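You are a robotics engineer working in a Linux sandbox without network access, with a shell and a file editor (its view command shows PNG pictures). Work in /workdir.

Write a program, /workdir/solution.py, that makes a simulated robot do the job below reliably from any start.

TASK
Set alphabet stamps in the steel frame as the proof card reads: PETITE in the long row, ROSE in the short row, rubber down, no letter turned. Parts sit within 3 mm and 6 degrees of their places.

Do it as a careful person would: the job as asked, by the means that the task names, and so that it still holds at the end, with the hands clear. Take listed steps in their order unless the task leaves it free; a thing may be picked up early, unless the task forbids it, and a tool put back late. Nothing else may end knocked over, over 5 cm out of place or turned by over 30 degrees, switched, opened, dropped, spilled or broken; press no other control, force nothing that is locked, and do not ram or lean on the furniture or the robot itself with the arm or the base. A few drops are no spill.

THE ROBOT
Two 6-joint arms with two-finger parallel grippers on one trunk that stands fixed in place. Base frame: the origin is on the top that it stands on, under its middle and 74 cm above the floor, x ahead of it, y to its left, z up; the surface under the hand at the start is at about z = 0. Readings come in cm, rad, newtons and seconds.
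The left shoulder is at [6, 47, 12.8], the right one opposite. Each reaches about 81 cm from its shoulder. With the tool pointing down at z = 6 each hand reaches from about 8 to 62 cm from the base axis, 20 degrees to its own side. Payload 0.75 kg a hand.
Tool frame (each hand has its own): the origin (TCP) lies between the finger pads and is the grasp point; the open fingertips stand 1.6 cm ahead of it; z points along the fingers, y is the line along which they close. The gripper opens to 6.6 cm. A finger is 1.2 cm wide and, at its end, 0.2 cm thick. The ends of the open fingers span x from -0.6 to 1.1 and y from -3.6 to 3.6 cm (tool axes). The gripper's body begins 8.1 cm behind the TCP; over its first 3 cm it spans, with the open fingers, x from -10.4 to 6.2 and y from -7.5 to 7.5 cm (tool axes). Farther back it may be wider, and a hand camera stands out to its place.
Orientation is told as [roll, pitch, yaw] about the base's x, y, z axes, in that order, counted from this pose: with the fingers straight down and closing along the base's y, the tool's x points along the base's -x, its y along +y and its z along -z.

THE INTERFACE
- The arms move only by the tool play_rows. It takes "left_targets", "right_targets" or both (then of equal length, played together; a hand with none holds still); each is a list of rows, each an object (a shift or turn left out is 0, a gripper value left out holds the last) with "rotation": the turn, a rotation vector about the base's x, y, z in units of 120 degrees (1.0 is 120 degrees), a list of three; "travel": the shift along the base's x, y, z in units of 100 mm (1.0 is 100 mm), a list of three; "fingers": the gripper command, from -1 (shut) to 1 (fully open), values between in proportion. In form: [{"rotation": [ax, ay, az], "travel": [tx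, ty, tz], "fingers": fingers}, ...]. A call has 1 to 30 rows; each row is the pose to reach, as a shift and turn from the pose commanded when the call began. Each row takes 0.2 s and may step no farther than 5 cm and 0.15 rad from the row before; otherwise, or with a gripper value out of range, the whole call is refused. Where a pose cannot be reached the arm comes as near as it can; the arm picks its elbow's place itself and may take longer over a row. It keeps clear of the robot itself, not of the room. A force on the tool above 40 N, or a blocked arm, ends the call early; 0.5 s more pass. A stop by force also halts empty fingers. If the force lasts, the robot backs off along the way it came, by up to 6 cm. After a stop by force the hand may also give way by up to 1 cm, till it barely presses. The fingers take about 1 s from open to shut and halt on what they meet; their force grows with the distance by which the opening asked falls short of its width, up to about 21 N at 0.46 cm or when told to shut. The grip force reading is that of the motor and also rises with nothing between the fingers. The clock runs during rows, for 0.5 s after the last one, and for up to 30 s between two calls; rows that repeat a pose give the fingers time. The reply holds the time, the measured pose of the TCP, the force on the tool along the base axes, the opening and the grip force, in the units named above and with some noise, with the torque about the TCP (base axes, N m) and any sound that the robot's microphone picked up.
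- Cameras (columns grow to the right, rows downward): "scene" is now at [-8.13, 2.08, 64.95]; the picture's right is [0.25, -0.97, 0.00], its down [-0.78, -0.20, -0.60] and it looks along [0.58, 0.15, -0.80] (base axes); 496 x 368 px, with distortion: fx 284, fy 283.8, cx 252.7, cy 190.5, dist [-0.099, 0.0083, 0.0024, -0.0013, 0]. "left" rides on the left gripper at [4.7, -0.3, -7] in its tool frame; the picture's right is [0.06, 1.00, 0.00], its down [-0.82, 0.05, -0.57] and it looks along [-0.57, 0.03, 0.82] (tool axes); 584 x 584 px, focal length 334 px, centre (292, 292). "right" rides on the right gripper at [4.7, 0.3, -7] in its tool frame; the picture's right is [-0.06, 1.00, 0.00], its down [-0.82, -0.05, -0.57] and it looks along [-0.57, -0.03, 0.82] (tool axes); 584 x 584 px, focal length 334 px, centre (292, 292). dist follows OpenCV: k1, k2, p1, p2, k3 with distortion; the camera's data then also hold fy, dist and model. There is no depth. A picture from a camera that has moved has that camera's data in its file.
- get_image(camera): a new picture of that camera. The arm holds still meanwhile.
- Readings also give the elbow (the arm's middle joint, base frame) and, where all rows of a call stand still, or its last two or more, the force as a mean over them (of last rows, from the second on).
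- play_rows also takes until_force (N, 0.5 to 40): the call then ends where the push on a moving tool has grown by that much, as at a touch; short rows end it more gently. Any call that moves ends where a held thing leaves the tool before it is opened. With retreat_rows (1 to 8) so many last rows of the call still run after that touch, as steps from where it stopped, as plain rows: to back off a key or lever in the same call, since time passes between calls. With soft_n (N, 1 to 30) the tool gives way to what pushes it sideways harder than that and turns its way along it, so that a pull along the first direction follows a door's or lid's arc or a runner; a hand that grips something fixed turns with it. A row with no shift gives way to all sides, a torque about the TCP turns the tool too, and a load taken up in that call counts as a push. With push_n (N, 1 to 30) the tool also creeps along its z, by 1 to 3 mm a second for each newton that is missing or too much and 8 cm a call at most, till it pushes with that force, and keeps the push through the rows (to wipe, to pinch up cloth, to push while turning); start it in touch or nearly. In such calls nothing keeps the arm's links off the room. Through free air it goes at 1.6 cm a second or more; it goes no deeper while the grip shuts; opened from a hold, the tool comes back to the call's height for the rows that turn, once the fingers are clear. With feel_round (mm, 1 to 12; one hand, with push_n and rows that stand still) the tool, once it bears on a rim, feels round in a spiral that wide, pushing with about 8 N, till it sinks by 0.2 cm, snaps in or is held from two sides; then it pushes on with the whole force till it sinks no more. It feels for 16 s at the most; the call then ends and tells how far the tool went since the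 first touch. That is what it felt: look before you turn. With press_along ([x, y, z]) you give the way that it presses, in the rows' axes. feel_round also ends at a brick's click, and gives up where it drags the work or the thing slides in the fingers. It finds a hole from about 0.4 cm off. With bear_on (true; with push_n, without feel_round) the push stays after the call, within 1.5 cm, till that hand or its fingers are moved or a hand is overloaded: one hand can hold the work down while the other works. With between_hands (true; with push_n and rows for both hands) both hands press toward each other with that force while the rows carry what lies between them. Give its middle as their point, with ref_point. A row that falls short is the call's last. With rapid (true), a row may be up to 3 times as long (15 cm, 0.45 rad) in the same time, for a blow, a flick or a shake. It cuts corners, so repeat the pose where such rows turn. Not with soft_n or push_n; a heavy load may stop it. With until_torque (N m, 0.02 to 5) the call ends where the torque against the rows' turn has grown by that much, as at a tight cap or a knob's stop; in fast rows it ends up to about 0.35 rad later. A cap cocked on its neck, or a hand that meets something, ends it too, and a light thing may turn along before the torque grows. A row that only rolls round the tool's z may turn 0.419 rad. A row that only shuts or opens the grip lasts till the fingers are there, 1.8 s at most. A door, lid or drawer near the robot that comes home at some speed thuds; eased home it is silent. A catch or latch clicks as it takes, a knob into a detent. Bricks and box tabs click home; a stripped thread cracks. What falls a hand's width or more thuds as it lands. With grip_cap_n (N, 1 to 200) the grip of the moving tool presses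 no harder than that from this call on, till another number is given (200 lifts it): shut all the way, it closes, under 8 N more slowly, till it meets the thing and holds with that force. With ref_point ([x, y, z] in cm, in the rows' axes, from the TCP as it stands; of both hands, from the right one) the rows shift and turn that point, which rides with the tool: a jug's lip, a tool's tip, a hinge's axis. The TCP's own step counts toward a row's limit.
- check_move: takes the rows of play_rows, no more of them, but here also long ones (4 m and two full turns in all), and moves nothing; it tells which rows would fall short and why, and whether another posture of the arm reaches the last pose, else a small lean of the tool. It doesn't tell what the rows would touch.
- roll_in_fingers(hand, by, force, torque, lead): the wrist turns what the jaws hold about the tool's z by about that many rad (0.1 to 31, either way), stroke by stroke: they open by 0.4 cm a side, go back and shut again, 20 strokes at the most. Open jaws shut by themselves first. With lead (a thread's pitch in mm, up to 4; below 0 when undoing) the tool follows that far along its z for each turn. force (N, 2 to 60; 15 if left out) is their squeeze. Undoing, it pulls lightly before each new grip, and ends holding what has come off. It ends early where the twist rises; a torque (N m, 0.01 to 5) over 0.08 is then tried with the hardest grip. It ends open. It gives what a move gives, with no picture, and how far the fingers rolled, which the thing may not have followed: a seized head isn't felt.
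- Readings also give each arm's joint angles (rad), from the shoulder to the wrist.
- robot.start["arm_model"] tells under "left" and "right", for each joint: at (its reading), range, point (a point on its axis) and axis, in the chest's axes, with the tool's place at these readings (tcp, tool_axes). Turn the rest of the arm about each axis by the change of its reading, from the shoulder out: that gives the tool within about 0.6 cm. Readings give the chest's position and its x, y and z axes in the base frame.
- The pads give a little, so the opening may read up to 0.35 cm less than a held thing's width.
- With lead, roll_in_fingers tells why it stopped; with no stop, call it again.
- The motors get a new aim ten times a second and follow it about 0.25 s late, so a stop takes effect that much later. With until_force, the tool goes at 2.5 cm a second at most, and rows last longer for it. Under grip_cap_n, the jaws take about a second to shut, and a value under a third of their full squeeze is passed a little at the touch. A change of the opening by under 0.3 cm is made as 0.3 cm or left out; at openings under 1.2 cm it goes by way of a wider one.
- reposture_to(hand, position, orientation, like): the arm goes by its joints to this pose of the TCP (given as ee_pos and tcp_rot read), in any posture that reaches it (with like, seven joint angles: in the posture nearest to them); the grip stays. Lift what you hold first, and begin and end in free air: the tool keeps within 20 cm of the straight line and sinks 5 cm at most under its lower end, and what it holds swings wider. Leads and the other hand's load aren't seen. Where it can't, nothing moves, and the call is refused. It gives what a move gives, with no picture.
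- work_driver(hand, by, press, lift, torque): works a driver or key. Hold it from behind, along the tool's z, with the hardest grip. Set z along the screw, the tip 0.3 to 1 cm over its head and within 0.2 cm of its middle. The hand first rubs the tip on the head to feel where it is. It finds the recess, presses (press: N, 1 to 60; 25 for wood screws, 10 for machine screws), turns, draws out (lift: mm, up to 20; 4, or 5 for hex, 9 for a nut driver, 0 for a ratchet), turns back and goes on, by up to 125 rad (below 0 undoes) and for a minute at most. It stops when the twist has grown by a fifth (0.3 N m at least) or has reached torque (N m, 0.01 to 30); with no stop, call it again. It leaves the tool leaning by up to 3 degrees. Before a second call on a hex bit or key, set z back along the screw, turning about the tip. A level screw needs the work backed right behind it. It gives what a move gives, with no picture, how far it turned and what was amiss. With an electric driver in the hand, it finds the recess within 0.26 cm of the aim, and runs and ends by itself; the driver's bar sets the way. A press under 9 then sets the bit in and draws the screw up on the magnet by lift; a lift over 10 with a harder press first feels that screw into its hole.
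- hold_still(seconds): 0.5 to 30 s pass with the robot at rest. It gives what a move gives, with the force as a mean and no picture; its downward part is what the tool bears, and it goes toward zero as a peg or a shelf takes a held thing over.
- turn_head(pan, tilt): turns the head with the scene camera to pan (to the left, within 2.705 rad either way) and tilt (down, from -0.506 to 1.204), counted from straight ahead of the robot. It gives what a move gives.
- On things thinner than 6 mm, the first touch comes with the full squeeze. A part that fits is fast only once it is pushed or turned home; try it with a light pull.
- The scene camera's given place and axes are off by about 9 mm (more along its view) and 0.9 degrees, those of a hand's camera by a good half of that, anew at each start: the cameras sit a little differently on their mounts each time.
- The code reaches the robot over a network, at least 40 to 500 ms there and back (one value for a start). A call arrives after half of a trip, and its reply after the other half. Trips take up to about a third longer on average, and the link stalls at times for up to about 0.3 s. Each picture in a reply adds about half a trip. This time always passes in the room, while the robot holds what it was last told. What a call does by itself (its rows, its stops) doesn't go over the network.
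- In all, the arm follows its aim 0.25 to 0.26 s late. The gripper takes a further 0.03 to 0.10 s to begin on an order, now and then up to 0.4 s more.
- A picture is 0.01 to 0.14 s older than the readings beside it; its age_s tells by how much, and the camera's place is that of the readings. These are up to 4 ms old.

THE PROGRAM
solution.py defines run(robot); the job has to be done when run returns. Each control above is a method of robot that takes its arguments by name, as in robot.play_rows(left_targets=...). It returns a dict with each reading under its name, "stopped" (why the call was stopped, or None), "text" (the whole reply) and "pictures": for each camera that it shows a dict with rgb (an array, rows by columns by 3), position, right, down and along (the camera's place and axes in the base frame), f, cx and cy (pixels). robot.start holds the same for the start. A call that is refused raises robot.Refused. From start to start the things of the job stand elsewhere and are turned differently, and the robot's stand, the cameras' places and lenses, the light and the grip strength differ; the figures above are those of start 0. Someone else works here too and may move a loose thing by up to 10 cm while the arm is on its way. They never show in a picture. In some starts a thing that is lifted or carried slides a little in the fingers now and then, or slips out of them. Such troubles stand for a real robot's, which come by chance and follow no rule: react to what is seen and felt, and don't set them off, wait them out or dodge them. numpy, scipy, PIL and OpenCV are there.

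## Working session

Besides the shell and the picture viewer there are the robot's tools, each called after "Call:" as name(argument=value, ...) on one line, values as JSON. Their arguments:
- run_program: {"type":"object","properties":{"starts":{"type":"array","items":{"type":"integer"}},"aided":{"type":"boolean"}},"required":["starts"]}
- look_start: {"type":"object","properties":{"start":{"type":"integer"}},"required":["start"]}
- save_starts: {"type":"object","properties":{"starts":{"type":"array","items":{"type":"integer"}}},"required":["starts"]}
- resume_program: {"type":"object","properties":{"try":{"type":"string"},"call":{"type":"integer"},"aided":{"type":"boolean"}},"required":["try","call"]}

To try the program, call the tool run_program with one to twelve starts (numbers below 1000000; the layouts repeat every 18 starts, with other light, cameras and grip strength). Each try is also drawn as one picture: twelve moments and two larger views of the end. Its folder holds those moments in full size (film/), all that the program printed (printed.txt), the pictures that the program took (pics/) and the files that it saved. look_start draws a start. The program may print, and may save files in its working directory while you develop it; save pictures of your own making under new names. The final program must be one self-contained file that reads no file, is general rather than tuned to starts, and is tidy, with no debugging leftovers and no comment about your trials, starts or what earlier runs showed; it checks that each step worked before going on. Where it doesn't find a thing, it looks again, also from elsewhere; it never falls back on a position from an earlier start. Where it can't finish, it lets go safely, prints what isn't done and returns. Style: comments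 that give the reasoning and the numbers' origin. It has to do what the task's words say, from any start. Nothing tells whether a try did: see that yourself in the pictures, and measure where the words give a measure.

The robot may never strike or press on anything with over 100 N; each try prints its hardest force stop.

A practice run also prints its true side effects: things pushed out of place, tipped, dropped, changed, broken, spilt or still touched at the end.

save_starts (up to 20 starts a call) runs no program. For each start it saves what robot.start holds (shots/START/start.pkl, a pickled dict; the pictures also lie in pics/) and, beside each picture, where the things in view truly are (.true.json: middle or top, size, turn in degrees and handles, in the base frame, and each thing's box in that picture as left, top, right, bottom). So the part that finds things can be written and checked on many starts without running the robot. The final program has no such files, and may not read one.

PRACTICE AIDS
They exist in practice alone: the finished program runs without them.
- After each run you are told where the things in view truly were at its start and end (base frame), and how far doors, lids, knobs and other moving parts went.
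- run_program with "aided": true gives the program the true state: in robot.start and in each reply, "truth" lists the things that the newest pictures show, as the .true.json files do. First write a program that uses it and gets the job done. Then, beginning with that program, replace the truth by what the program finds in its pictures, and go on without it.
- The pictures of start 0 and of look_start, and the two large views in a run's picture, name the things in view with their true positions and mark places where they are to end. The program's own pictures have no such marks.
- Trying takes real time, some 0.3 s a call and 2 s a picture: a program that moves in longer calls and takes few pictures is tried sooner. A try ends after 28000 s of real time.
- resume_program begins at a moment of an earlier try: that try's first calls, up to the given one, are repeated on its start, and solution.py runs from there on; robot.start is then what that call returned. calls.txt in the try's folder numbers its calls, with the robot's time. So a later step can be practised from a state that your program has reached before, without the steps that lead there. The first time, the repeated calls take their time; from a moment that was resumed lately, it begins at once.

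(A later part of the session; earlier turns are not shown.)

```bash
cd /workdir && cat src/10_*.py src/20_*.py src/30_*.py src/40_*.py
```

```text
"""Set the alphabet stamps in the steel frame: PETITE in the long row, ROSE in the short one.

1. The scene camera finds the frame, the proof card, the craft board and the free table.
2. Each hand camera looks at the frame and sweeps its side of the table.  That reads the
   letters and also calibrates the arm, whose readings are several degrees off.
3. Stamp by stamp, a grasp is planned that keeps the gripper clear of everything else.  A stamp
   that lies on its side, is hemmed in, or is out of reach of the arm that serves its pocket is
   first set down on a free spot and grasped anew.
4. The hand camera sees the held stamp and the frame in one picture and guides it in.
5. Every step is checked by eye, and the whole setting is read once more at the end.

Lengths are in cm and angles in rad.  Poses are 4 x 4 matrices in the base frame.
"""

from collections import namedtuple
from copy import copy
from functools import lru_cache
from heapq import heappop, heappush
from itertools import product

import cv2
import numpy as np

# ---------------------------------------------------------------------------------------------
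# The things of the job.  Their sizes are measured from hand-camera pictures.
# ---------------------------------------------------------------------------------------------

# Stamp axes: origin in the middle, z toward the lettered end, x and y to the letter's right and top.
STAMP_HALF = np.array([1.1, 1.1, 2.3])
RUBBER_THICKNESS = 0.3
STAMP_CORNERS = np.array(list(product((-1, 1), repeat=3))) * STAMP_HALF

# Frame axes: origin under the plate's middle, x along the reading direction, y from the label
# toward the long row.  A stamp whose letter is not turned has the axes of the frame.
ROWS = (("PETITE", 3.5), ("ROSE", -2.3))  # the word and the y of its row
PITCH = 2.6
POCKET_HALF = 1.12
RIM_HALF = (1.72, 1.62)  # from an end pocket's middle to the outside of the wall
PLATE_HALF = (9.96, 6.37)
LABEL = (-5.015, 5.015, -5.925, -4.5)  # x from, x to, y from, y to
FLOOR_Z, LEDGE_Z, RIM_Z = 0.8, 2.3, 2.4  # the pocket's mouth is a ledge just below the rim

Pocket = namedtuple("Pocket", "letter x y")
POCKETS = [Pocket(letter, (k - (len(word) - 1) / 2) * PITCH, y)
           for word, y in ROWS for k, letter in enumerate(word)]

BOARD_HALF = np.array([37.0, 14.5])
BOARD_Z = 0.6

# The proof card leans back on a low stand.  Its axes lie like the frame's.
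CARD_CORNERS = np.array([[-11, -3.33, 0.96], [11, -3.33, 0.96], [11, 2.79, 12.45], [-11, 2.79, 12.45]])

REVERSIBLE = ("I", "O")  # half a turn shifts their outlines by only 0.2 to 0.4 mm

# Outlines of the letters on the stamps' tops, in 0.1 mm; "/" begins a hole.  B, C, F, L and Q
# are not needed, but have to be told from their look-alikes.
GLYPHS = {
    "B": "-65,71 -67,68 -65,64 -51,62 -49,60 -48,56 -48,-55 -51,-59 -65,-61 -66,-64 -66,-67 "
         "-60,-69 20,-68 39,-64 51,-58 57,-53 63,-44 66,-32 65,-20 59,-8 51,-1 36,3 33,6 34,9 "
         "47,17 53,28 55,42 52,52 49,58 43,63 35,66 15,70 / -15,0 11,0 23,-5 29,-11 32,-25 "
         "31,-41 29,-47 22,-55 9,-58 -13,-57 -15,-56 -17,-50 -17,-7 / -14,60 8,59 14,57 19,51 "
         "22,42 21,27 18,18 13,13 4,10 -10,10 -16,13 -17,55",
    "C": "-42,53 -53,41 -58,30 -61,18 -62,6 -61,-15 -59,-24 -52,-38 -46,-46 -38,-53 -25,-60 "
         "-1,-65 11,-65 35,-62 53,-57 54,-53 55,-28 53,-25 48,-25 46,-27 43,-47 33,-52 21,-55 "
         "5,-55 -10,-50 -20,-43 -27,-30 -32,-5 -31,15 -28,28 -23,42 -14,51 -7,55 7,58 19,58 "
         "30,55 41,50 43,46 45,32 50,31 53,34 51,60 21,67 -4,67 -20,64 -33,59",
    "E": "-66,70 -67,67 -65,64 -54,63 -49,59 -49,-56 -51,-59 -65,-61 -67,-64 -67,-67 -61,-68 "
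         "56,-67 58,-63 59,-33 56,-30 51,-31 47,-51 42,-57 -14,-58 -18,-55 -18,-6 -17,-3 17,-2 "
         "21,-5 24,-18 29,-19 32,-15 32,15 30,23 26,24 23,23 21,10 18,8 -13,8 -17,10 -17,59 "
         "-14,61 36,59 39,57 42,38 48,36 51,38 50,69 47,71",
    "F": "-65,76 -67,72 -66,69 -50,66 -46,62 -47,-62 -49,-65 -64,-68 -65,-73 -60,-76 12,-75 "
         "14,-70 12,-68 -9,-65 -12,-62 -12,-14 -11,-11 -7,-10 24,-10 27,-14 29,-29 32,-31 37,-30 "
         "39,-27 39,19 37,21 29,19 27,5 24,2 -6,1 -10,2 -12,5 -12,61 -10,64 -7,65 44,63 47,61 "
         "49,38 52,36 56,35 60,39 59,75 56,77",
    "I": "-35,77 -37,75 -35,69 -21,67 -18,63 -18,-56 -19,-62 -36,-66 -37,-71 -33,-73 33,-73 "
         "35,-70 34,-66 19,-63 16,-60 16,49 17,66 33,69 35,71 35,75 29,77",
    "L": "-66,72 -68,69 -66,65 -52,63 -49,59 -49,-55 -53,-59 -66,-61 -68,-63 -67,-66 57,-67 "
         "59,-63 62,-30 59,-25 55,-25 52,-27 45,-53 43,-55 -14,-57 -17,-54 -17,61 -12,64 2,65 "
         "5,67 4,71 1,72",
    "O": "-29,58 -40,53 -49,45 -59,28 -62,1 -60,-18 -55,-33 -49,-41 -38,-51 -17,-59 -2,-60 "
         "16,-59 36,-51 50,-37 55,-28 59,-14 60,0 59,17 53,37 47,45 39,52 19,60 -7,62 / -7,55 "
         "8,54 16,51 23,45 29,35 33,13 33,-12 29,-32 25,-41 18,-47 12,-51 3,-53 -6,-53 -14,-51 "
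         "-25,-43 -33,-26 -35,-13 -35,11 -31,36 -22,49",
    "P": "-64,77 -67,74 -66,70 -50,67 -47,64 -47,10 -47,-60 -51,-65 -63,-67 -65,-69 -64,-72 "
         "-60,-75 10,-75 13,-71 11,-67 -7,-65 -12,-61 -13,-19 -8,-15 18,-15 35,-11 45,-7 52,0 "
         "61,14 63,25 63,38 59,55 46,67 34,72 9,77 / -7,66 6,65 19,61 25,52 28,42 28,25 25,9 "
         "18,1 3,-4 -8,-4 -11,-3 -13,0 -13,59 -11,64",
    "Q": "-45,63 -53,54 -59,43 -62,27 -63,17 -60,-8 -56,-19 -49,-30 -41,-37 -30,-42 -2,-48 "
         "14,-65 25,-72 32,-75 45,-75 60,-72 62,-69 61,-65 52,-64 44,-61 36,-54 29,-45 30,-41 "
         "42,-34 49,-27 55,-16 58,-6 60,7 60,25 57,40 51,54 42,63 34,68 19,74 11,75 -19,75 "
         "-33,71 / -8,67 3,68 13,65 23,57 29,46 32,24 31,-5 27,-22 21,-31 16,-35 1,-40 -14,-37 "
         "-25,-28 -31,-18 -34,-3 -34,27 -30,48 -22,61",
    "R": "-67,64 -66,59 -55,57 -51,50 -52,-47 -55,-53 -66,-55 -66,-60 -64,-61 -11,-61 -8,-59 "
         "-10,-55 -21,-52 -24,-47 -23,-10 -21,-7 -8,-7 -3,-12 26,-56 29,-60 67,-60 68,-58 67,-55 "
         "57,-53 51,-48 23,-9 24,-4 38,6 45,18 47,28 46,37 43,47 38,52 23,61 3,65 -65,65 / "
         "-20,56 4,55 12,51 17,45 19,31 18,20 15,11 9,5 -4,2 -18,2 -23,4 -23,51",
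    "S": "40,73 7,77 -16,76 -32,71 -44,60 -49,51 -51,34 -49,21 -43,11 -33,1 -25,-3 8,-15 20,-21 "
         "27,-29 29,-39 25,-52 17,-60 6,-63 -16,-63 -29,-58 -37,-52 -39,-47 -42,-30 -44,-27 "
         "-49,-27 -52,-32 -52,-63 -49,-68 -16,-74 11,-74 23,-71 32,-66 44,-56 50,-42 51,-30 "
         "51,-16 46,-5 38,5 25,13 -17,29 -25,36 -28,46 -25,56 -19,63 -4,67 9,66 25,61 29,55 "
         "32,40 36,38 40,38 42,42 42,70",
    "T": "-66,71 -68,67 -68,36 -66,33 -61,33 -59,36 -57,55 -55,59 -19,61 -17,59 -16,-55 -20,-59 "
         "-38,-61 -39,-66 -35,-68 34,-68 37,-67 37,-64 35,-61 19,-59 15,-55 15,57 19,61 54,59 "
         "56,55 58,36 60,33 65,33 67,38 66,70 63,71",
}


# ---------------------------------------------------------------------------------------------
# Poses and boxes
# ---------------------------------------------------------------------------------------------

def pose_of(rotation=None, position=(0, 0, 0)):
    pose = np.eye(4)
    if rotation is not None:
        pose[:3, :3] = rotation
    pose[:3, 3] = position
    return pose


def shift(x=0.0, y=0.0, z=0.0):
    return pose_of(position=(x, y, z))


def turn_x(angle):
    c, s = np.cos(angle), np.sin(angle)
    return np.array([[1, 0, 0, 0], [0, c, -s, 0], [0, s, c, 0], [0, 0, 0, 1.0]])


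def turn_y(angle):
    c, s = np.cos(angle), np.sin(angle)
    return np.array([[c, 0, s, 0], [0, 1, 0, 0], [-s, 0, c, 0], [0, 0, 0, 1.0]])


def turn_z(angle):
    c, s = np.cos(angle), np.sin(angle)
    return np.array([[c, -s, 0, 0], [s, c, 0, 0], [0, 0, 1, 0], [0, 0, 0, 1.0]])


def rotation_of(vector):
    return cv2.Rodrigues(np.array(vector, float))[0]


def vector_of(rotation):
    """Rotation vector; worked out directly for small turns, which OpenCV rounds to zero."""
    if np.trace(rotation[:3, :3]) > 2.9999:
        return (rotation - rotation.T)[[2, 0, 1], [1, 2, 0]] / 2
    return cv2.Rodrigues(np.ascontiguousarray(rotation[:3, :3]))[0].ravel()


def inverse(pose):
    return pose_of(pose[:3, :3].T, -pose[:3, 3] @ pose[:3, :3])


def carry(pose, points):
    return np.asarray(points) @ pose[:3, :3].T + pose[:3, 3]


def nudged(pose, step, pivot=None):
    """The pose turned about the pivot by step[:3], then shifted by step[3:] (base axes)."""
    pivot = pose[:3, 3] if pivot is None else pivot
    rotation = rotation_of(step[:3])
    return pose_of(rotation, pivot - rotation @ pivot + step[3:]) @ pose


def step_between(start, end):
    """The step for which nudged(start, step) is end."""
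    return np.r_[vector_of(end[:3, :3] @ start[:3, :3].T), end[:3, 3] - start[:3, 3]]


def apart(a, b):
    return np.linalg.norm(a[:2, 3] - b[:2, 3])


def distance_between(a, b):
    return np.linalg.norm(a[:3, 3] - b[:3, 3])


def angle_between(a, b):
    return np.linalg.norm(step_between(a, b)[:3])


def yaw_of(pose):
    return np.arctan2(pose[1, 0], pose[0, 0])


def wrapped(angle):
    return (angle + np.pi) % (2 * np.pi) - np.pi


def unit(vectors):
    return vectors / (np.linalg.norm(vectors, axis=-1, keepdims=True) + 1e-12)


def spaced(span, step):
    return np.linspace(*span, int(np.ceil((span[1] - span[0]) / step)) + 1)


def grid(xs, ys, z=0.0):
    """Points of a level plane, indexed [y, x]."""
    x, y = np.meshgrid(xs, ys)
    return np.stack([x, y, np.full(x.shape, z)], -1)


Box = namedtuple("Box", "pose half")


def frame_boxes(frame):
    boxes = [Box(frame @ shift(z=FLOOR_Z / 2), np.array([*PLATE_HALF, FLOOR_Z / 2]))]
    for word, y in ROWS:
        half = np.array([(len(word) - 1) / 2 * PITCH + RIM_HALF[0], RIM_HALF[1], RIM_Z / 2])
        boxes.append(Box(frame @ shift(0, y, RIM_Z / 2), half))
    return boxes


def card_boxes(card):
    rise = CARD_CORNERS[2] - CARD_CORNERS[1]
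    sheet = card @ shift(*CARD_CORNERS.mean(0)) @ turn_x(np.arctan2(rise[2], rise[1]))
    return [Box(sheet @ shift(z=-0.2), np.array([11.0, np.linalg.norm(rise) / 2, 0.3])),
            Box(card @ shift(z=0.8), np.array([9.0, 3.9, 0.8]))]


def seat(frame, pocket):
    """The pose of a stamp that is properly set in this pocket."""
    return frame @ shift(pocket.x, pocket.y, FLOOR_Z + STAMP_HALF[2])


# ---------------------------------------------------------------------------------------------
# Pictures, and fitting a model's edges to them
# ---------------------------------------------------------------------------------------------

def camera_pose(picture):
    u, _, v = np.linalg.svd(np.stack([picture[axis] for axis in ("right", "down", "along")], 1))
    return pose_of(u @ v, picture["position"])


def lookup(image, pixels, interpolation=cv2.INTER_LINEAR):
    """Values of an image at an array of (column, row) positions."""
    shape = pixels.shape[:-1]
    table = pixels.astype(np.float32).reshape(shape[0], -1, 2)
    values = cv2.remap(image, table, None, interpolation, borderMode=cv2.BORDER_REPLICATE)
    return values.reshape(shape + image.shape[2:])


class View:
    """A pinhole picture with the best known pose of its camera."""

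    def __init__(self, rgb, focal, centre, pose):
        smooth = cv2.GaussianBlur(rgb.astype(np.float32), (0, 0), 0.7)  # calms the grain
        red, green, blue = cv2.split(smooth)
        greyness = -1.5 * (cv2.absdiff(green, red) + cv2.absdiff(green, blue))
        self.image = cv2.merge([red, green, blue, greyness])
        self.focal = focal
        self.centre = np.array(centre) - 0.5  # array indices count from the first pixel's middle
        self.pose = pose
        self.blind = np.ones(rgb.shape[:2], np.uint8)  # the border, and later the fingers
        self.blind[4:-4, 4:-4] = 0

    def relative_to(self, pose):
        view = copy(self)
        view.pose = inverse(pose) @ self.pose
        return view

    def local(self, points):
        return (points - self.pose[:3, 3]) @ self.pose[:3, :3]

    def project(self, points):
        local = self.local(points)
        return local[..., :2] / np.maximum(local[..., 2:], 0.05) * self.focal + self.centre

    def cast(self, pixels, z):
        """Where the rays through these pixels meet the level plane at height z."""
        flat = (np.asarray(pixels) - self.centre) / self.focal
        rays = np.concatenate([flat, np.ones_like(flat[..., :1])], -1) @ self.pose[:3, :3].T
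        return self.pose[:3, 3] + rays * (z - self.pose[2, 3]) / np.minimum(rays[..., 2:], -1e-3)

    def colours(self, points):
        return lookup(self.image, self.project(points))[..., :3]

    def hide(self, corners):
        """Leave out what lies behind the convex body with these corners."""
        hull = cv2.convexHull(np.rint(self.project(corners)).astype(np.int32))
        cv2.fillConvexPoly(self.blind, hull, 1)
        cv2.polylines(self.blind, [hull], True, 1, 7)

    def sees(self, points, boxes=()):
        """Which points are in the picture and hidden by neither the fingers nor the boxes."""
        seen = lookup(self.blind, self.project(points), cv2.INTER_NEAREST) == 0
        seen &= self.local(points)[..., 2] > 2
        for box in boxes:
            back = inverse(box.pose)
            eye = carry(back, self.pose[:3, 3])
            rays = carry(back, points) - eye + 1e-9
            low, high = (-box.half - eye) / rays, (box.half - eye) / rays
            enter, leave = np.minimum(low, high).max(-1), np.maximum(low, high).min(-1)
            seen &= (enter > leave) | (enter > 0.98) | (leave < 0)  # 0.98: not its own surface
        return seen


# What an edge looks like: any change of colour, or brighter or greyer on its left as seen.
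ANY, BRIGHTER, GREYER = range(3)
EDGE_CONTRAST = 7  # grey levels over two pixels; well above the smoothed grain

Edges = namedtuple("Edges", "points tangents kinds")
Fit = namedtuple("Fit", "pose share count information")


def line_edges(corners, spacing, kind, closed=False):
    """Points along a chain of straight edges."""
    corners = np.array(corners, float)
    if closed:
        corners = np.vstack([corners, corners[:1]])
    parts = []
    for start, end in zip(corners[:-1], corners[1:]):
        count = int(round(np.linalg.norm(end - start) / spacing))
        along = (np.arange(count)[:, None] + 0.5) / max(count, 1)
        parts.append(Edges(start + along * (end - start), np.tile(unit(end - start), (count, 1)),
                           np.full(count, kind)))
    return joined(parts)


def joined(parts):
    return Edges(*(np.concatenate(field) for field in zip(*parts)))


def chosen(edges, mask):
    return Edges(*(field[mask] for field in edges))


def rectangle(x0, x1, y0, y1, z):
    return [(x0, y0, z), (x1, y0, z), (x1, y1, z), (x0, y1, z)]


def outline(half_x, half_y, z, spacing):
    return line_edges(rectangle(-half_x, half_x, -half_y, half_y, z), spacing, ANY, True).points


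def best_placement(view, features, patches, places, yaws):
    """The level pose at which a model best matches an image of features, and the match.  The model
    is a list of (points, the features they should have).  The grid given is refined three times."""
    points = np.concatenate([patch.reshape(-1, 3) for patch, _ in patches])
    weights = np.concatenate([np.tile(look * 3 / patch.size, patch.size // 3) for patch, look in patches])
    steps = np.array([places[0, 1, 0] - places[0, 0, 0]] * 2 + [yaws[1] - yaws[0]])
    for blur in (2.0, 1.2, 0.8, 0.8):
        image = cv2.GaussianBlur(features, (0, 0), blur)
        places = places.reshape(-1, 1, 3)
        scores = np.array([lookup(image, view.project(places + carry(turn_z(yaw), points)))
                           .reshape(len(places), -1) @ weights for yaw in yaws])
        turn, place = np.unravel_index(np.argmax(scores), scores.shape)
        (x, y, z), yaw = places[place, 0], yaws[turn]
        xs, ys, yaws = np.array([[x], [y], [yaw]]) + np.outer(steps, np.linspace(-1.5, 1.5, 9))
        places, steps = grid(xs, ys, z), 0.4 * steps
    return shift(x, y, z) @ turn_z(yaw), scores.max()


def edge_responses(view, pose, edges, pivot, reach):
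    """Contrast across each edge point, in half-pixel steps out to `reach` pixels on both sides,
    and how many pixels the point moves that way for a step of the pose."""
    points = carry(pose, edges.points)
    pixels = view.project(points)
    along = unit(view.project(points + 0.02 * edges.tangents @ pose[:3, :3].T) - pixels)
    across = np.stack([along[:, 1], -along[:, 0]], 1)
    probes = pixels[:, None] + np.arange(-reach - 1, reach + 1.01, 0.5)[:, None] * across[:, None]
    profile = sum(lookup(view.image, probes + k * along[:, None]) for k in (-1.5, 0, 1.5)) / 3
    change = profile[:, 4:] - profile[:, :-4]
    contrast = np.choose(edges.kinds[:, None], [np.linalg.norm(change[..., :3], axis=2) * 0.8,
                                                change[..., :3].mean(2), change[..., 3]])
    local = view.local(points)
    pull = np.c_[across, -(across * local[:, :2]).sum(1) / local[:, 2]] * view.focal / local[:, 2:]
    pull = pull @ view.pose[:3, :3].T
    return contrast, np.c_[np.cross(points - pivot, pull), pull]


def search_edges(view, pose, edges, spread, pivot, seed=0):
    """Coarse alignment.  Poses are drawn around the guess, and the draw narrows around those
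    that put the most edge points on contrast, so that single false edges cannot trap it."""
    random = np.random.default_rng(seed)
    for scale in (1.0, 0.35):
        visible = chosen(edges, view.sees(carry(pose, edges.points)))
        if len(visible.points) < 12:
            break
        visible = chosen(visible, slice(None, None, 1 + len(visible.points) // 200))
        sigma = scale * np.array(spread)
        slopes = edge_responses(view, pose, visible, pivot, 1)[1]
        reach = int(np.clip(2.5 * np.median(np.linalg.norm(slopes * sigma, axis=1)), 5, 50))
        contrast = edge_responses(view, pose, visible, pivot, reach)[0]
        contrast = np.clip(contrast / (3.5 * EDGE_CONTRAST), 0, 1).astype(np.float32)
        mean, covariance = np.zeros(6), np.diag(sigma ** 2)
        for k in range(7):
            smooth = cv2.GaussianBlur(contrast, (0, 1), max(1.5, reach / 4 * 0.72 ** k))
            steps = random.multivariate_normal(mean, covariance, 1500 if k == 0 else 600)
            columns = np.clip(2 * (steps @ slopes.T + reach) + 0.5, 0, 4 * reach).astype(int)
            best = steps[np.argsort(-smooth[np.arange(len(smooth)), columns].sum(1))[:20]]
            mean, covariance = best.mean(0), 1.5 * np.cov(best.T)
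        pose = nudged(pose, mean, pivot)
    return pose


def fit_edges(view, guess, edges, spread, pivot=None, boxes=(), start=None, reaches=(5, 3.5, 2.5)):
    """Least-squares pose from the nearest edges.  `spread` is how far the guess may be off (turns
    about the pivot, then shifts); `share` tells how much of the visible model was confirmed."""
    pivot = guess[:3, 3] if pivot is None else pivot
    pose = guess if start is None else start
    edges = chosen(edges, view.sees(carry(pose, edges.points), boxes))
    if len(edges.points) < 12:
        return Fit(guess, 0.0, 0, np.zeros((6, 6)))
    prior = np.diag(np.array(spread, float) ** -2)
    rows = np.arange(len(edges.points))
    for reach in reaches:
        contrast, slopes = edge_responses(view, pose, edges, pivot, reach)
        offsets = np.arange(-reach + 0.5, reach - 0.49, 0.5)
        middle = contrast[:, 1:-1]
        peaks = middle * ((middle >= contrast[:, 2:]) & (middle > contrast[:, :-2]))
        best = np.argmax(peaks * np.exp(-(offsets / reach) ** 2), 1)
        before, at, after = (contrast[rows, best + k] for k in range(3))
        found = offsets[best] + 0.25 * (before - after) / np.minimum(before - 2 * at + after, -1e-3)
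        usable = peaks[rows, best] > EDGE_CONTRAST
        moved = pose @ inverse(guess)
        drift = np.r_[vector_of(moved), carry(moved, pivot) - pivot]
        step = np.zeros(6)
        for width in (0.5, 0.3, 0.2, 0.2):  # outliers are weighted down ever harder
            # The factor 4 stands for half a pixel of error in each edge point.
            weights = 4 * usable / (1 + ((found - slopes @ step) / (width * reach)) ** 2)
            information = slopes.T @ (slopes * weights[:, None])
            step = np.linalg.solve(information + prior, slopes.T @ (weights * found) - prior @ drift)
        pose = nudged(pose, step, pivot)
    confirmed = usable & (np.abs(found - slopes @ step) < 1.2)
    return Fit(pose, confirmed.mean(), int(confirmed.sum()), information)


def locate(view, guess, edges, spread, pivot=None, boxes=(), good=0.8, tries=3):
    """Fit from the guess; while that is not convincing, search more widely."""
    pivot = guess[:3, 3] if pivot is None else pivot
    best = fit_edges(view, guess, edges, spread, pivot, boxes)
    for seed in range(tries):
        if best.share >= good:
            break
        unhidden = chosen(edges, view.sees(carry(guess, edges.points), boxes)) if boxes else edges
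        if len(unhidden.points) < 12:
            break
        start = search_edges(view, guess, unhidden, spread, pivot, seed)
        best = max(best, fit_edges(view, guess, edges, spread, pivot, boxes, start),
                   key=lambda fit: fit.share)
    return best


@lru_cache(None)
def frame_markings():
    """The label and the steel rims, which are brighter than what lies around them."""
    parts = [line_edges(rectangle(*LABEL, FLOOR_Z), 0.45, BRIGHTER, True)]
    for word, y in ROWS:
        x = (len(word) - 1) / 2 * PITCH + RIM_HALF[0]
        outside = rectangle(-x, x, y - RIM_HALF[1], y + RIM_HALF[1], RIM_Z)
        parts.append(line_edges(outside, 0.4, BRIGHTER, True))
    for _, x, y in POCKETS:
        mouth = rectangle(x - POCKET_HALF, x + POCKET_HALF, y - POCKET_HALF, y + POCKET_HALF, LEDGE_Z)
        parts.append(line_edges(mouth[::-1], 0.55, BRIGHTER, True))
    return joined(parts)


def frame_edges(view, frame):
    x, y = PLATE_HALF
    plate = line_edges(rectangle(-x, x, -y, y, FLOOR_Z - 0.04), 0.6, GREYER, True)
    # On sides that face the camera the grey ends at the plate's foot, not at its top.
    eye = carry(inverse(frame), view.pose[:3, 3])
    plate.points[np.cross(plate.tangents, eye - plate.points)[:, 2] < 0, 2] = 0.03
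    return joined([plate, frame_markings()])


@lru_cache(None)
def glyph_outlines(letter):
    return [np.array([point.split(",") for point in loop.split()], float) / 100
            for loop in GLYPHS[letter].split("/")]


@lru_cache(None)
def block_edges(facing, letter):
    """Edges of a stamp's wooden block.  `facing` tells for each axis which face (-1, 0 for
    none, or 1) is turned to the camera."""
    low, high = -STAMP_HALF + [0, 0, RUBBER_THICKNESS], STAMP_HALF
    parts = []
    for axis, signs in product(range(3), product((-1, 1), repeat=2)):
        others = [k for k in range(3) if k != axis]
        if any(facing[k] == sign for k, sign in zip(others, signs)):
            ends = np.array([low + 0.15, high - 0.15])
            for k, sign in zip(others, signs):
                ends[:, k] = high[k] - 0.01 if sign > 0 else low[k] + 0.01  # edges are eased
            parts.append(line_edges(ends, 0.25 if axis == 2 else 0.17, ANY))
    if letter and facing[2] > 0:
        for loop in glyph_outlines(letter):
            parts.append(line_edges(np.c_[loop, np.full(len(loop), high[2])][::-1], 0.25, BRIGHTER, True))
    return joined(parts)


def stamp_edges(view, pose, letter=None):
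    eye = carry(inverse(pose), view.pose[:3, 3])
    return block_edges(tuple((np.sign(eye) * (np.abs(eye) > STAMP_HALF)).astype(int)), letter)


def face_edges(letter):
    return block_edges((0, 0, 1), letter)
```

```bash
cd /workdir && cat src/45_*.py src/50_*.py src/60_*.py
```

```text
# ---------------------------------------------------------------------------------------------
# The scene camera: where the large things are
# ---------------------------------------------------------------------------------------------

WORK_X, WORK_Y = (4.0, 58.0), (-46.0, 74.0)  # the table, as far as the hands get over it
# Colours of the frame, the board, the table and the card, relative to the card's white.
MATERIALS = np.array([[0.37, 0.40, 0.45], [0.35, 0.51, 0.48], [0.90, 0.80, 0.67], [1.0, 1.0, 1.0]])
STEEL, GREEN, WOOD, PAPER = np.eye(4)


def scene_view(picture):
    """The picture with the lens's distortion taken out, on a canvas wide enough for its corners."""
    lens = np.array([[picture["f"], 0, picture["cx"] - 0.5],
                     [0, picture.get("fy", picture["f"]), picture["cy"] - 0.5], [0, 0, 1]])
    rows, columns = (int(1.1 * size) for size in picture["rgb"].shape[:2])
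    pinhole = np.array([[picture["f"], 0, (columns - 1) / 2], [0, picture["f"], (rows - 1) / 2], [0, 0, 1]])
    table = cv2.initUndistortRectifyMap(lens, np.array(picture.get("dist", np.zeros(5)), float), None,
                                        pinhole, (columns, rows), cv2.CV_32FC2)[0]
    view = View(lookup(picture["rgb"], table, cv2.INTER_CUBIC), picture["f"], (columns / 2, rows / 2),
                camera_pose(picture))
    view.blind |= ((table < 0) | (table > np.array(picture["rgb"].shape[1::-1]))).any(2)
    return view


def material_likeness(view):
    """How much each pixel looks like each material.  The green board, which no colour cast
    disguises, tells the colour of the light."""
    table = view.colours(grid(np.arange(*WORK_X), np.arange(*WORK_Y))).reshape(-1, 3) + 1
    greenness = table[:, 1] ** 2 / (table[:, 0] * table[:, 2])
    board = np.median(table[greenness >= np.percentile(greenness, 85)], 0)
    colours = np.log((view.image[..., :3] + 1) * (GREEN @ MATERIALS / board)).astype(np.float32)
    tints = [colours - np.log(material, dtype=np.float32) for material in MATERIALS]
    # Shade changes the brightness much and the hue little.
    return cv2.merge([np.exp(-(np.ptp(tint, axis=2) / 0.2) ** 2 - (tint.mean(2) / 0.6) ** 2) for tint in tints])


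def find_on_table(view, patches, z, yaws):
    places = grid(spaced(WORK_X, 2.0), spaced(WORK_Y, 2.0), z)
    return best_placement(view, material_likeness(view), patches, places, yaws)


def find_frame(view):
    """A dark grey plate with a light label near one edge, and nothing grey around it."""
    x, y = PLATE_HALF
    label = grid(spaced((LABEL[0] + 0.5, LABEL[1] - 0.5), 1.5), [np.mean(LABEL[2:])], FLOOR_Z)
    patches = [(outline(x - 0.5, y - 0.5, FLOOR_Z, 3), STEEL), (outline(x / 2, y / 2, FLOOR_Z, 4), STEEL / 2),
               (outline(x + 0.7, y + 0.7, FLOOR_Z / 2, 3), -STEEL), (label, (PAPER - STEEL) / 3)]
    return find_on_table(view, patches, BOARD_Z, spaced((-np.pi, np.pi), 0.2))


def find_card(view):
    """A white sheet that leans back and faces the robot."""
    sheet, (x, y, z) = card_boxes(np.eye(4))[0]
    patches = [(carry(sheet, outline(x - 0.6, y - 0.6, z, 2)), PAPER),
               (carry(sheet, outline(x + 0.6, y + 0.6, z, 2)), -PAPER)]
    return find_on_table(view, patches, BOARD_Z, spaced((-2.6, -0.6), 0.2))


def find_board(view):
    patches = [(outline(*(BOARD_HALF + offset), BOARD_Z, 8), -np.sign(offset) * GREEN / 2)
               for offset in (-3, -0.5, 0.5, 3)]
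    return find_on_table(view, patches, 0.0, spaced((-2.0, -1.1), 0.1))


def find_clutter(view, board, boxes):
    """Boxes around whatever else lies on the table: what is neither wood nor the dark robot."""
    height = 7.0  # not measured; taken as half again a stamp's
    points = grid(np.arange(*WORK_X), np.arange(WORK_Y[0] - 15, WORK_Y[1] + 15))
    odd = lookup(material_likeness(view), view.project(points)) @ WOOD < 0.15
    odd &= (np.abs(carry(inverse(board), points)[..., :2]) > BOARD_HALF + 1.5).any(2)
    odd &= view.sees(points, [Box(pose, half + 1) for pose, half in boxes])
    brightness = view.colours(points).mean(2)
    odd &= brightness > 0.6 * np.percentile(brightness, 80)
    odd = cv2.morphologyEx(odd.astype(np.uint8), cv2.MORPH_OPEN, np.ones((3, 3)))
    clutter = []
    for contour in cv2.findContours(odd, cv2.RETR_EXTERNAL, cv2.CHAIN_APPROX_SIMPLE)[0]:
        middle, size, angle = cv2.minAreaRect(contour)
        clutter.append(Box(shift(*(points[0, 0, :2] + middle), height / 2) @ turn_z(np.radians(angle)),
                           np.array([size[0] + 1, size[1] + 1, height]) / 2))
    return clutter


# ---------------------------------------------------------------------------------------------
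# Finding stamps in a hand camera's picture
# ---------------------------------------------------------------------------------------------

Sighting = namedtuple("Sighting", "letter fit detail")  # detail: pixels per cm across the face
PLAN_SCALE = 12  # pixels per cm in a top view; what the camera resolves from the sweep's height
FACE = np.linspace(-0.98, 0.98, 40)  # samples across a stamp's top, just inside its edges


def normalised(patches):
    """Rows scaled so that their dot products are correlation coefficients."""
    return unit(patches - patches.mean(-1, keepdims=True)).astype(np.float32)


def glyph_image(letter, blur):
    """Bright face with the dark letter; 0.2 mm pixels, rows along y, the middle at (75, 75)."""
    fine = np.full((755, 755), 255, np.uint8)
    cv2.fillPoly(fine, [np.rint(loop * 250 + 377).astype(np.int32) for loop in glyph_outlines(letter)], 0)
    image = cv2.resize(fine, (151, 151), interpolation=cv2.INTER_AREA).astype(np.float32)
    return cv2.GaussianBlur(image, (0, 0), blur * 50)


def glyph_bank(points, turns, blur):
    """Every letter at every turn, sampled at these points: the (letter, turn) pairs and the rows."""
    names, rows = [], []
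    for letter in GLYPHS:
        image = glyph_image(letter, blur)
        for turn in turns:
            names.append((letter, turn))
            rows.append(lookup(image, carry(turn_z(-turn), points)[..., :2] * 50 + 75).ravel())
    return names, normalised(np.array(rows))


@lru_cache(None)
def turned_glyphs():
    """For the first match: the disc inside a face, at turns 6 degrees apart."""
    steps = np.arange(-PLAN_SCALE, PLAN_SCALE + 1) / PLAN_SCALE
    points = grid(steps, steps)
    disc = np.linalg.norm(points, axis=2) <= 1.0
    return (disc, *glyph_bank(points[disc], np.radians(np.arange(0, 360, 6)), 0.08))


@lru_cache(None)
def square_glyphs(blur):
    return glyph_bank(grid(FACE, FACE), np.arange(4) * np.pi / 2, blur)


def face_detail(view, pose):
    top = carry(pose, [0, 0, STAMP_HALF[2]])
    return view.focal / view.local(top)[2] * (unit(view.pose[:3, 3] - top) @ pose[:3, 2])


def in_plain_view(view, places, boxes=()):
    """Whether a stamp at each place would show whole, near enough and steeply enough to be found."""
    rays = view.pose[:3, 3] - places
    distances = np.linalg.norm(rays, axis=1)
    whole = view.sees(places[:, None] + STAMP_CORNERS * [1.5, 1.5, 1], boxes).all(1)
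    return whole & (distances < 36) & (rays[:, 2] > 0.72 * distances)


def read_letter(view, pose):
    """Letter on the face of a stamp whose edges are known, its quarter turn, and the correlation."""
    face = view.colours(carry(pose, grid(FACE, FACE, STAMP_HALF[2]))).mean(2)
    face /= cv2.blur(cv2.morphologyEx(face, cv2.MORPH_CLOSE, np.ones((15, 15))), (9, 9)) + 1  # shadows
    names, bank = square_glyphs(round(float(np.clip(1 / max(face_detail(view, pose), 1), 0.03, 0.12)), 2))
    scores = bank @ normalised(face.ravel())
    return (*names[np.argmax(scores)], scores.max())


def is_wood(colours):
    red, green, blue = np.moveaxis(colours, -1, 0)
    return (red > 0.97 * green) & (red < 1.5 * green) & (green > 1.04 * blue) & (red > 35)


def redness(colours):
    """About 0 for wood, steel and paper, below 0 for the board, and up to 1 for the rubber."""
    red, green, blue = np.moveaxis(np.log(colours + 10), -1, 0)  # the 10 calms the grain in the dark
    return np.minimum(red + blue - 2 * green, red - green)


def letter_guesses(view):
    """Places, turns and letters of dark marks on wood, from a top view at the stamps' height."""
    height = BOARD_Z + 2 * STAMP_HALF[2]
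    reach = 1.5 * (view.pose[2, 3] - height)  # farther out the faces are seen too obliquely
    if reach < 4:
        return
    corner = np.r_[view.pose[:2, 3] - reach, height]
    size = int(2 * reach * PLAN_SCALE)
    lens = np.array([[view.focal, 0, view.centre[0]], [0, view.focal, view.centre[1]], [0, 0, 1]])
    warp = lens @ np.c_[view.pose[:2, :3].T / PLAN_SCALE, view.local(corner)]
    plan = cv2.warpPerspective(view.image[..., :3].astype(np.uint8), warp, (size, size),
                               flags=cv2.INTER_LINEAR | cv2.WARP_INVERSE_MAP)
    blind = cv2.warpPerspective(view.blind, warp, (size, size), borderValue=1,
                                flags=cv2.INTER_NEAREST | cv2.WARP_INVERSE_MAP)
    ground = cv2.morphologyEx(plan, cv2.MORPH_CLOSE, np.ones((9, 9)))[::2, ::2]  # wipes out strokes
    ink = (plan[::2, ::2, 0] < 0.72 * ground[..., 0]) & (blind[::2, ::2] == 0)
    ink[ink] = is_wood(ground[ink])
    density = cv2.GaussianBlur(ink.astype(np.float32), (0, 0), 0.5 * PLAN_SCALE / 2)
    peaks = (density == cv2.dilate(density, np.ones((9, 9)))) & (density > 0.1)
    disc, names, bank = turned_glyphs()
    slack = 5  # pixels between the middle of the ink and that of the face
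    for row, column in 2 * np.argwhere(peaks):
        side = len(disc) + 2 * slack
        patch = cv2.getRectSubPix(plan, (side, side), (float(column), float(row))).mean(2)
        windows = np.lib.stride_tricks.sliding_window_view(patch, disc.shape)[:, :, disc]
        scores = normalised(windows) @ bank.T
        down, right, best = np.unravel_index(np.argmax(scores), scores.shape)
        if scores.max() > 0.7:
            x, y = corner[:2] + np.array([column + right - slack, row + down - slack]) / PLAN_SCALE
            letter, turn = names[best]
            yield letter, shift(x, y, height - STAMP_HALF[2]) @ turn_z(turn)


def upright_stamps(view, surface_at):
    """Stamps that stand with a readable letter up; surface_at(x, y) tells what they stand on."""
    sightings = []
    for letter, pose in letter_guesses(view):
        middle = view.project(carry(pose, [0, 0, STAMP_HALF[2]]))
        top = view.cast(middle, surface_at(*pose[:2, 3]) + 2 * STAMP_HALF[2])
        pose[:3, 3] = top - [0, 0, STAMP_HALF[2]]
        if not view.sees(carry(pose, rectangle(-0.8, 0.8, -0.8, 0.8, STAMP_HALF[2]))).all():
            continue
        spread = [0.01, 0.01, 0.1, 0.5, 0.5, 0.5]
        fit = fit_edges(view, pose, stamp_edges(view, pose, letter), spread, reaches=(4, 3, 2))
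        read, turn, score = read_letter(view, fit.pose)
        if (read, turn) != (letter, 0):
            pose = fit.pose @ turn_z(turn)
            fit = fit_edges(view, pose, stamp_edges(view, pose, read), spread, reaches=(3, 2))
            letter, turn, score = read_letter(view, fit.pose)
        # The print on the label and the card matches some letters, too, but has no block round it.
        if score > 0.85 and fit.share > 0.6 and all(apart(fit.pose, s.fit.pose) > 1 for s in sightings):
            fit = fit._replace(pose=fit.pose @ turn_z(turn))
            sightings.append(Sighting(letter, fit, face_detail(view, fit.pose)))
    return sightings


def shows_seated(view, frame, pocket):
    """Whether the right letter shows, unturned, just where a seated stamp has its top.  A stamp
    caught on the pocket's mouth stands 12 mm higher, and looks shifted or too large."""
    place = seat(frame, pocket)
    if face_detail(view, place) < 9 or not view.sees(carry(place, rectangle(-1, 1, -1, 1, STAMP_HALF[2]))).all():
        return False
    for turn in (0, np.pi) if pocket.letter in REVERSIBLE else (0,):
        fit = fit_edges(view, place @ turn_z(turn), face_edges(pocket.letter), [0.003, 0.003, 0.02, 0.1, 0.1, 0.02])
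        letter, turned, score = read_letter(view, fit.pose)
        if (fit.share > 0.7 and score > 0.85 and letter == pocket.letter and (turned == 0 or letter in REVERSIBLE and turned == np.pi)
                and apart(fit.pose, place) < 0.2 and angle_between(fit.pose, place @ turn_z(turn)) < 0.08):
            return True
    return False


def read_sighting(view, fit):
    """For a stamp found by its block.  The letter is None unless it is legible from here."""
    letter, turn, score = read_letter(view, fit.pose)
    legible = face_detail(view, fit.pose) > 7 and score > 0.8
    return Sighting(letter if legible else None, fit._replace(pose=fit.pose @ turn_z(turn)),
                    view.focal / np.linalg.norm(view.local(fit.pose[:3, 3])))


def toppled_guesses(view, surface_at, boxes):
    """Poses of stamps whose rubber shows, other than at the foot of the known boxes: as a red
    stripe at the end of a light side, or as a red square on top."""
    red = redness(view.image[..., :3]) * (view.blind == 0)
    _, _, stats, centres = cv2.connectedComponentsWithStats((red > 0.25).astype(np.uint8))
    centres = centres[1:][stats[1:, cv2.CC_STAT_AREA] > 10]
    if not len(centres):
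        return
    spots = view.cast(centres, 0.0)
    new = view.sees(spots - [0, 0, 0.3], [Box(pose, half + 0.4) for pose, half in boxes])
    centres = centres[new & (np.linalg.norm(spots - view.pose[:3, 3], axis=1) < 42)]
    if not len(centres):
        return
    light = np.log(view.image[..., 1] + 10)
    features = cv2.merge([np.clip(2.5 * red, 0, 1), np.tanh(12 * (light - cv2.blur(light, (15, 15))))])
    rubber, lighter = np.eye(2)
    side, across = shift(x=STAMP_HALF[2]), np.linspace(-0.8, 0.8, 5)  # from the stripe's middle
    lying = [(grid([0], across), rubber), (carry(side, outline(1.95, 0.9, 0, 0.7)), lighter),
             (carry(side, outline(2.35, 1.3, 0, 0.7)), -lighter)]
    inverted = [(grid(across, across), 2.5 * rubber), (outline(1.3, 1.3, 0, 0.7), -2 * rubber)]
    stances = ((lying, 2 * STAMP_HALF[0], side @ shift(z=-STAMP_HALF[0]) @ turn_y(np.pi / 2)),
               (inverted, 2 * STAMP_HALF[2], shift(z=-STAMP_HALF[2]) @ turn_y(np.pi)))
    for centre in centres:
        ground = surface_at(*view.cast(centre, 2.0)[:2])
        for patches, height, body in stances:
            places = grid(spaced((-1.2, 1.2), 0.3), spaced((-1.2, 1.2), 0.3)) + view.cast(centre, ground + height)
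            pose, score = best_placement(view, features, patches, places, spaced((-np.pi, np.pi), 0.14))
            if score > 1.6:
                yield pose @ body


def rubber_shows(view, pose):
    """Whether the rubber is red where this pose of a stamp has it, on the face best in view."""
    eye = carry(inverse(pose), view.pose[:3, 3])
    axis = np.argmax([abs(eye[0]), abs(eye[1]), -eye[2]])
    points = np.zeros((7, 3))
    points[:, 2] = RUBBER_THICKNESS / 2 - STAMP_HALF[2]
    points[:, int(axis == 0)] = np.linspace(-0.8, 0.8, 7)
    points[:, axis] = np.sign(eye[axis]) * (STAMP_HALF[axis] - 0.05)
    return np.percentile(redness(view.colours(carry(pose, points))), 60) > 0.2


def toppled_stamps(view, surface_at, boxes):
    """Stamps that lie on a side or stand on their heads."""
    sightings = []
    for pose in toppled_guesses(view, surface_at, boxes):
        fit = fit_edges(view, pose, stamp_edges(view, pose), [0.03, 0.03, 0.1, 0.4, 0.4, 0.03], reaches=(4, 3, 2))
        if (fit.share > 0.7 and view.sees(carry(fit.pose, STAMP_CORNERS)).sum() >= 6 and rubber_shows(view, fit.pose)
                and all(apart(fit.pose, s.fit.pose) > 2 for s in sightings)):
            sightings.append(read_sighting(view, fit))
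    return sightings


# ---------------------------------------------------------------------------------------------
# The arms: kinematics and calibration
# ---------------------------------------------------------------------------------------------

# From the robot's arm model.  Joints: waist, shoulder, elbow, forearm roll, wrist, tool roll.
SHOULDERS = {"left": np.array([6.0, 47.0, 12.8]), "right": np.array([6.0, -47.0, 12.8])}
UPPER_ARM, FOREARM, HAND = (5.955, 0.0, 30.0), 30.0, 19.97
# The joints' ranges, less a margin for sag.  The elbow and the wrist also stay well bent,
# since near straight a small move of the tool takes a large one of the joints.
JOINT_LOW = np.array([-2.0, -1.5, 0.55, -2.2, 0.25, -3.0])
JOINT_HIGH = np.array([2.0, 1.19, 3.05, 2.2, 2.15, 3.0])
TOOL_DOWN = turn_y(np.pi)

# The hand cameras in the tool frame, as the robot's readings place them.
CAMERA_MOUNTS = {"left": pose_of(rotation_of([-0.490, -0.462, 1.460]), [4.717, -0.284, -7.0]),
                 "right": pose_of(rotation_of([-0.469, -0.498, 1.575]), [4.715, 0.283, -7.074])}

FULL_GAP = 6.6
PINCH = np.array([0.35, 0.0, 1.6])  # between the fingertips, which is where they bear
# Corners of one finger in the tool frame, y counted outward from its pad, as the cameras show it.
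FINGER_HULL = np.array([[0.91, 0, 1.6], [-0.19, 0, 1.6], [0.85, 0.2, 1.6], [-0.19, 0.2, 1.6],
                        [1.6, 2.1, -2.0], [2.8, 0.55, -4.0], [2.8, 2.7, -4.0], [-2.8, 0.6, -4.6],
                        [-2.8, 2.7, -4.6], [2.5, 0.6, -6.0], [2.5, 2.7, -6.0], [-2.3, 0.6, -7.3],
                        [2.0, 0.6, -7.3], [2.0, 2.7, -7.3]])
FINGER_OUTLINE = (([1.39, 1.57, -1.5], [0.78, 0.18, 1.6], 0.2), ([0.91, 0, 1.6], [-0.19, -0.01, 1.6], 0.1),
                  ([-0.19, -0.01, 1.6], [-2.3, 0.58, -4.1], 0.25))  # from, to, spacing


def finger_points(points, gap, side):
    return (np.array(points) + [0, gap / 2, 0]) * [1, side, 1]


def forward(joints):
    """Tool pose relative to the shoulder."""
    waist, shoulder, elbow, roll, wrist, spin = joints
    return (turn_z(waist) @ turn_y(shoulder) @ shift(*UPPER_ARM) @ turn_y(elbow) @ shift(z=FOREARM)
            @ turn_z(roll) @ turn_y(wrist) @ turn_z(spin) @ shift(z=HAND))


def backward(tool):
    """Joints (elbow up) for a tool pose relative to the shoulder; stretched if out of reach."""
    x, y, z = tool[:3, 3] - HAND * tool[:3, 2]
    upper, kink = np.hypot(UPPER_ARM[0], UPPER_ARM[2]), np.arctan2(UPPER_ARM[0], UPPER_ARM[2])
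    cosine = (x * x + y * y + z * z - upper ** 2 - FOREARM ** 2) / (2 * upper * FOREARM)
    bend = np.arccos(min(1.0, max(-1.0, cosine)))
    lean = np.arctan2(np.hypot(x, y), z) - np.arctan2(FOREARM * np.sin(bend), upper + FOREARM * np.cos(bend))
    waist = np.arctan2(y, x)
    rest = (turn_z(waist) @ turn_y(lean + bend)).T @ tool
    return np.array([waist, lean - kink, bend + kink, np.arctan2(rest[1, 2], rest[0, 2]),
                     np.arccos(min(1.0, rest[2, 2])), np.arctan2(rest[2, 1], -rest[2, 0])])


class ArmModel:
    """Where an arm's tool and camera truly are for given joint readings."""

    # Likely size of each error: six joint zeros, the stand's two tilts and three shifts, and what
    # is left of the camera's mounting (two tilts, three shifts) once it has seen the fingers.
    ERROR_SIZES = np.array([0.03, 0.015, 0.02, 0.06, 0.04, 0.06, 0.007, 0.007, 0.4, 0.4, 0.3,
                            0.005, 0.005, 0.1, 0.1, 0.1])

    def __init__(self, name):
        self.name = name
        self.shoulder = SHOULDERS[name]
        self.mount = CAMERA_MOUNTS[name]
        self.gains = np.ones(3, np.float32)
        self.set_errors(np.zeros(len(self.ERROR_SIZES)))

    def set_errors(self, errors):
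        self.errors = errors
        self.stand = pose_of(rotation_of([*errors[6:8], 0]), self.shoulder + errors[8:11])
        self.flange = pose_of(rotation_of([*errors[11:13], 0]), errors[13:16])

    def tool_at(self, joints):
        return self.stand @ forward(joints + self.errors[:6]) @ self.flange

    def joints_for(self, tool):
        return backward(inverse(self.stand) @ tool @ inverse(self.flange)) - self.errors[:6]

    def reaches(self, tool, margin=0.0):
        joints = self.joints_for(tool)
        margins = margin * np.array([1, 0.2, 0.2, 1, 1, 1])  # corrections are mostly turns
        return bool(np.all(joints > JOINT_LOW + margins) and np.all(joints < JOINT_HIGH - margins))

    def joints_of_picture(self, picture):
        """The camera's pose is the steadiest of the readings, so the joints are taken from it."""
        return backward(shift(*-self.shoulder) @ camera_pose(picture) @ inverse(CAMERA_MOUNTS[self.name]))

    def error_slopes(self, joints, point):
        """Step of a point that rides with the camera, for a unit change of each error."""
        links = (None, None, UPPER_ARM, (0, 0, FOREARM), None, None)
        pose, hinges = self.stand, []
        for angle, axis, link in zip(joints + self.errors[:6], (2, 1, 1, 2, 1, 2), links):
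            pose = pose @ shift(*link) if link else pose
            hinges.append((pose[:3, axis], pose[:3, 3]))
            pose = pose @ (turn_z if axis == 2 else turn_y)(angle)
        columns = [np.r_[axis, np.cross(axis, point - origin)] for axis, origin in hinges]
        for part in (self.stand, pose @ shift(z=HAND)):
            columns += [np.r_[part[:3, k], np.cross(part[:3, k], point - part[:3, 3])] for k in range(2)]
            columns += [np.r_[0, 0, 0, part[:3, k]] for k in range(3)]
        return np.array(columns).T

    def view(self, picture, gap):
        tool = self.tool_at(self.joints_of_picture(picture))
        view = View(picture["rgb"] * self.gains, picture["f"], (picture["cx"], picture["cy"]), tool @ self.mount)
        for side in (-1, 1):
            view.hide(carry(tool, finger_points(FINGER_HULL, gap, side)))
        return view

    def calibrate_mount(self, pictures):
        """Place the camera by the open fingers.  In the mean of several pictures they alone are sharp."""
        first = pictures[0]
        mean = np.mean([picture["rgb"] for picture in pictures], 0)
        view = View(mean, first["f"], (first["cx"], first["cy"]), CAMERA_MOUNTS[self.name])
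        edges = joined([line_edges(finger_points([start, end], FULL_GAP, side)[::-side], spacing, BRIGHTER)
                        for side in (-1, 1) for start, end, spacing in FINGER_OUTLINE])
        fit = locate(view, np.eye(4), edges, [0.008] * 3 + [0.5] * 3, view.pose[:3, 3], good=0.9, tries=8)
        self.mount = inverse(fit.pose) @ view.pose
        return fit.share > 0.7

    def balance_white(self, view, frame):
        """Take out the camera's colour cast by the frame's label, most of which is bare paper."""
        label = carry(frame, grid(spaced(LABEL[:2], 0.2), spaced(LABEL[2:], 0.2), FLOOR_Z))
        seen = view.sees(label)
        if seen.mean() > 0.5:
            white = np.percentile(view.colours(label)[seen], 75, axis=0) / self.gains
            self.gains = (white.mean() / white).astype(np.float32)


class Calibration:
    """Adjusts both arms' errors, and the places of the frame and the stamps that they saw, until
    all pictures agree with one another and everything stands level at its known height."""

    MODEL_NOISE = np.diag(np.array([0.002] * 3 + [0.03] * 3) ** 2)  # what the arm model leaves over

    def __init__(self, models):
        self.models = models
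        self.marks = []  # poses
        self.height_known = []
        self.sightings = []

    def add_mark(self, pose, height=None):
        self.marks.append(shift(*pose[:2, 3], pose[2, 3] if height is None else height) @ turn_z(yaw_of(pose)))
        self.height_known.append(height is not None)
        return len(self.marks) - 1

    def add_sighting(self, model, picture, view, mark, fit):
        weight = np.linalg.inv(np.linalg.inv(fit.information + 1e-3 * np.eye(6)) + self.MODEL_NOISE)
        self.sightings.append((model, model.joints_of_picture(picture), mark, inverse(view.pose) @ fit.pose, weight))

    def solve(self, rounds=3):
        size = len(ArmModel.ERROR_SIZES)
        first_mark = size * len(self.models)
        for k in range(rounds):
            stiffness = np.concatenate([ArmModel.ERROR_SIZES ** -2] * len(self.models)
                                       + [[0.01, 0.01, 0.01, 1e8 if known else 0.01] for known in self.height_known])
            normal, pull = np.diag(stiffness), np.zeros(len(stiffness))
            pull[:first_mark] = -stiffness[:first_mark] * np.concatenate([m.errors for m in self.models])
            for model, joints, mark, in_camera, weight in self.sightings:
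                seen = model.tool_at(joints) @ model.mount @ in_camera
                miss = step_between(seen, self.marks[mark])
                slopes = np.c_[model.error_slopes(joints, seen[:3, 3]), -np.eye(6)[:, 2:]]
                where = np.r_[size * self.models.index(model) + np.arange(size), first_mark + 4 * mark + np.arange(4)]
                if k > 0:  # by now only a false sighting is far off
                    weight = weight / (1 + miss @ weight @ miss / 20)
                normal[np.ix_(where, where)] += slopes.T @ weight @ slopes
                pull[where] += slopes.T @ weight @ miss
            step = np.linalg.solve(normal, pull)
            for model, change in zip(self.models, step[:first_mark].reshape(-1, size)):
                model.set_errors(model.errors + change)
            for mark, change in enumerate(step[first_mark:].reshape(-1, 4)):
                self.marks[mark] = nudged(self.marks[mark], np.r_[0, 0, change])
```

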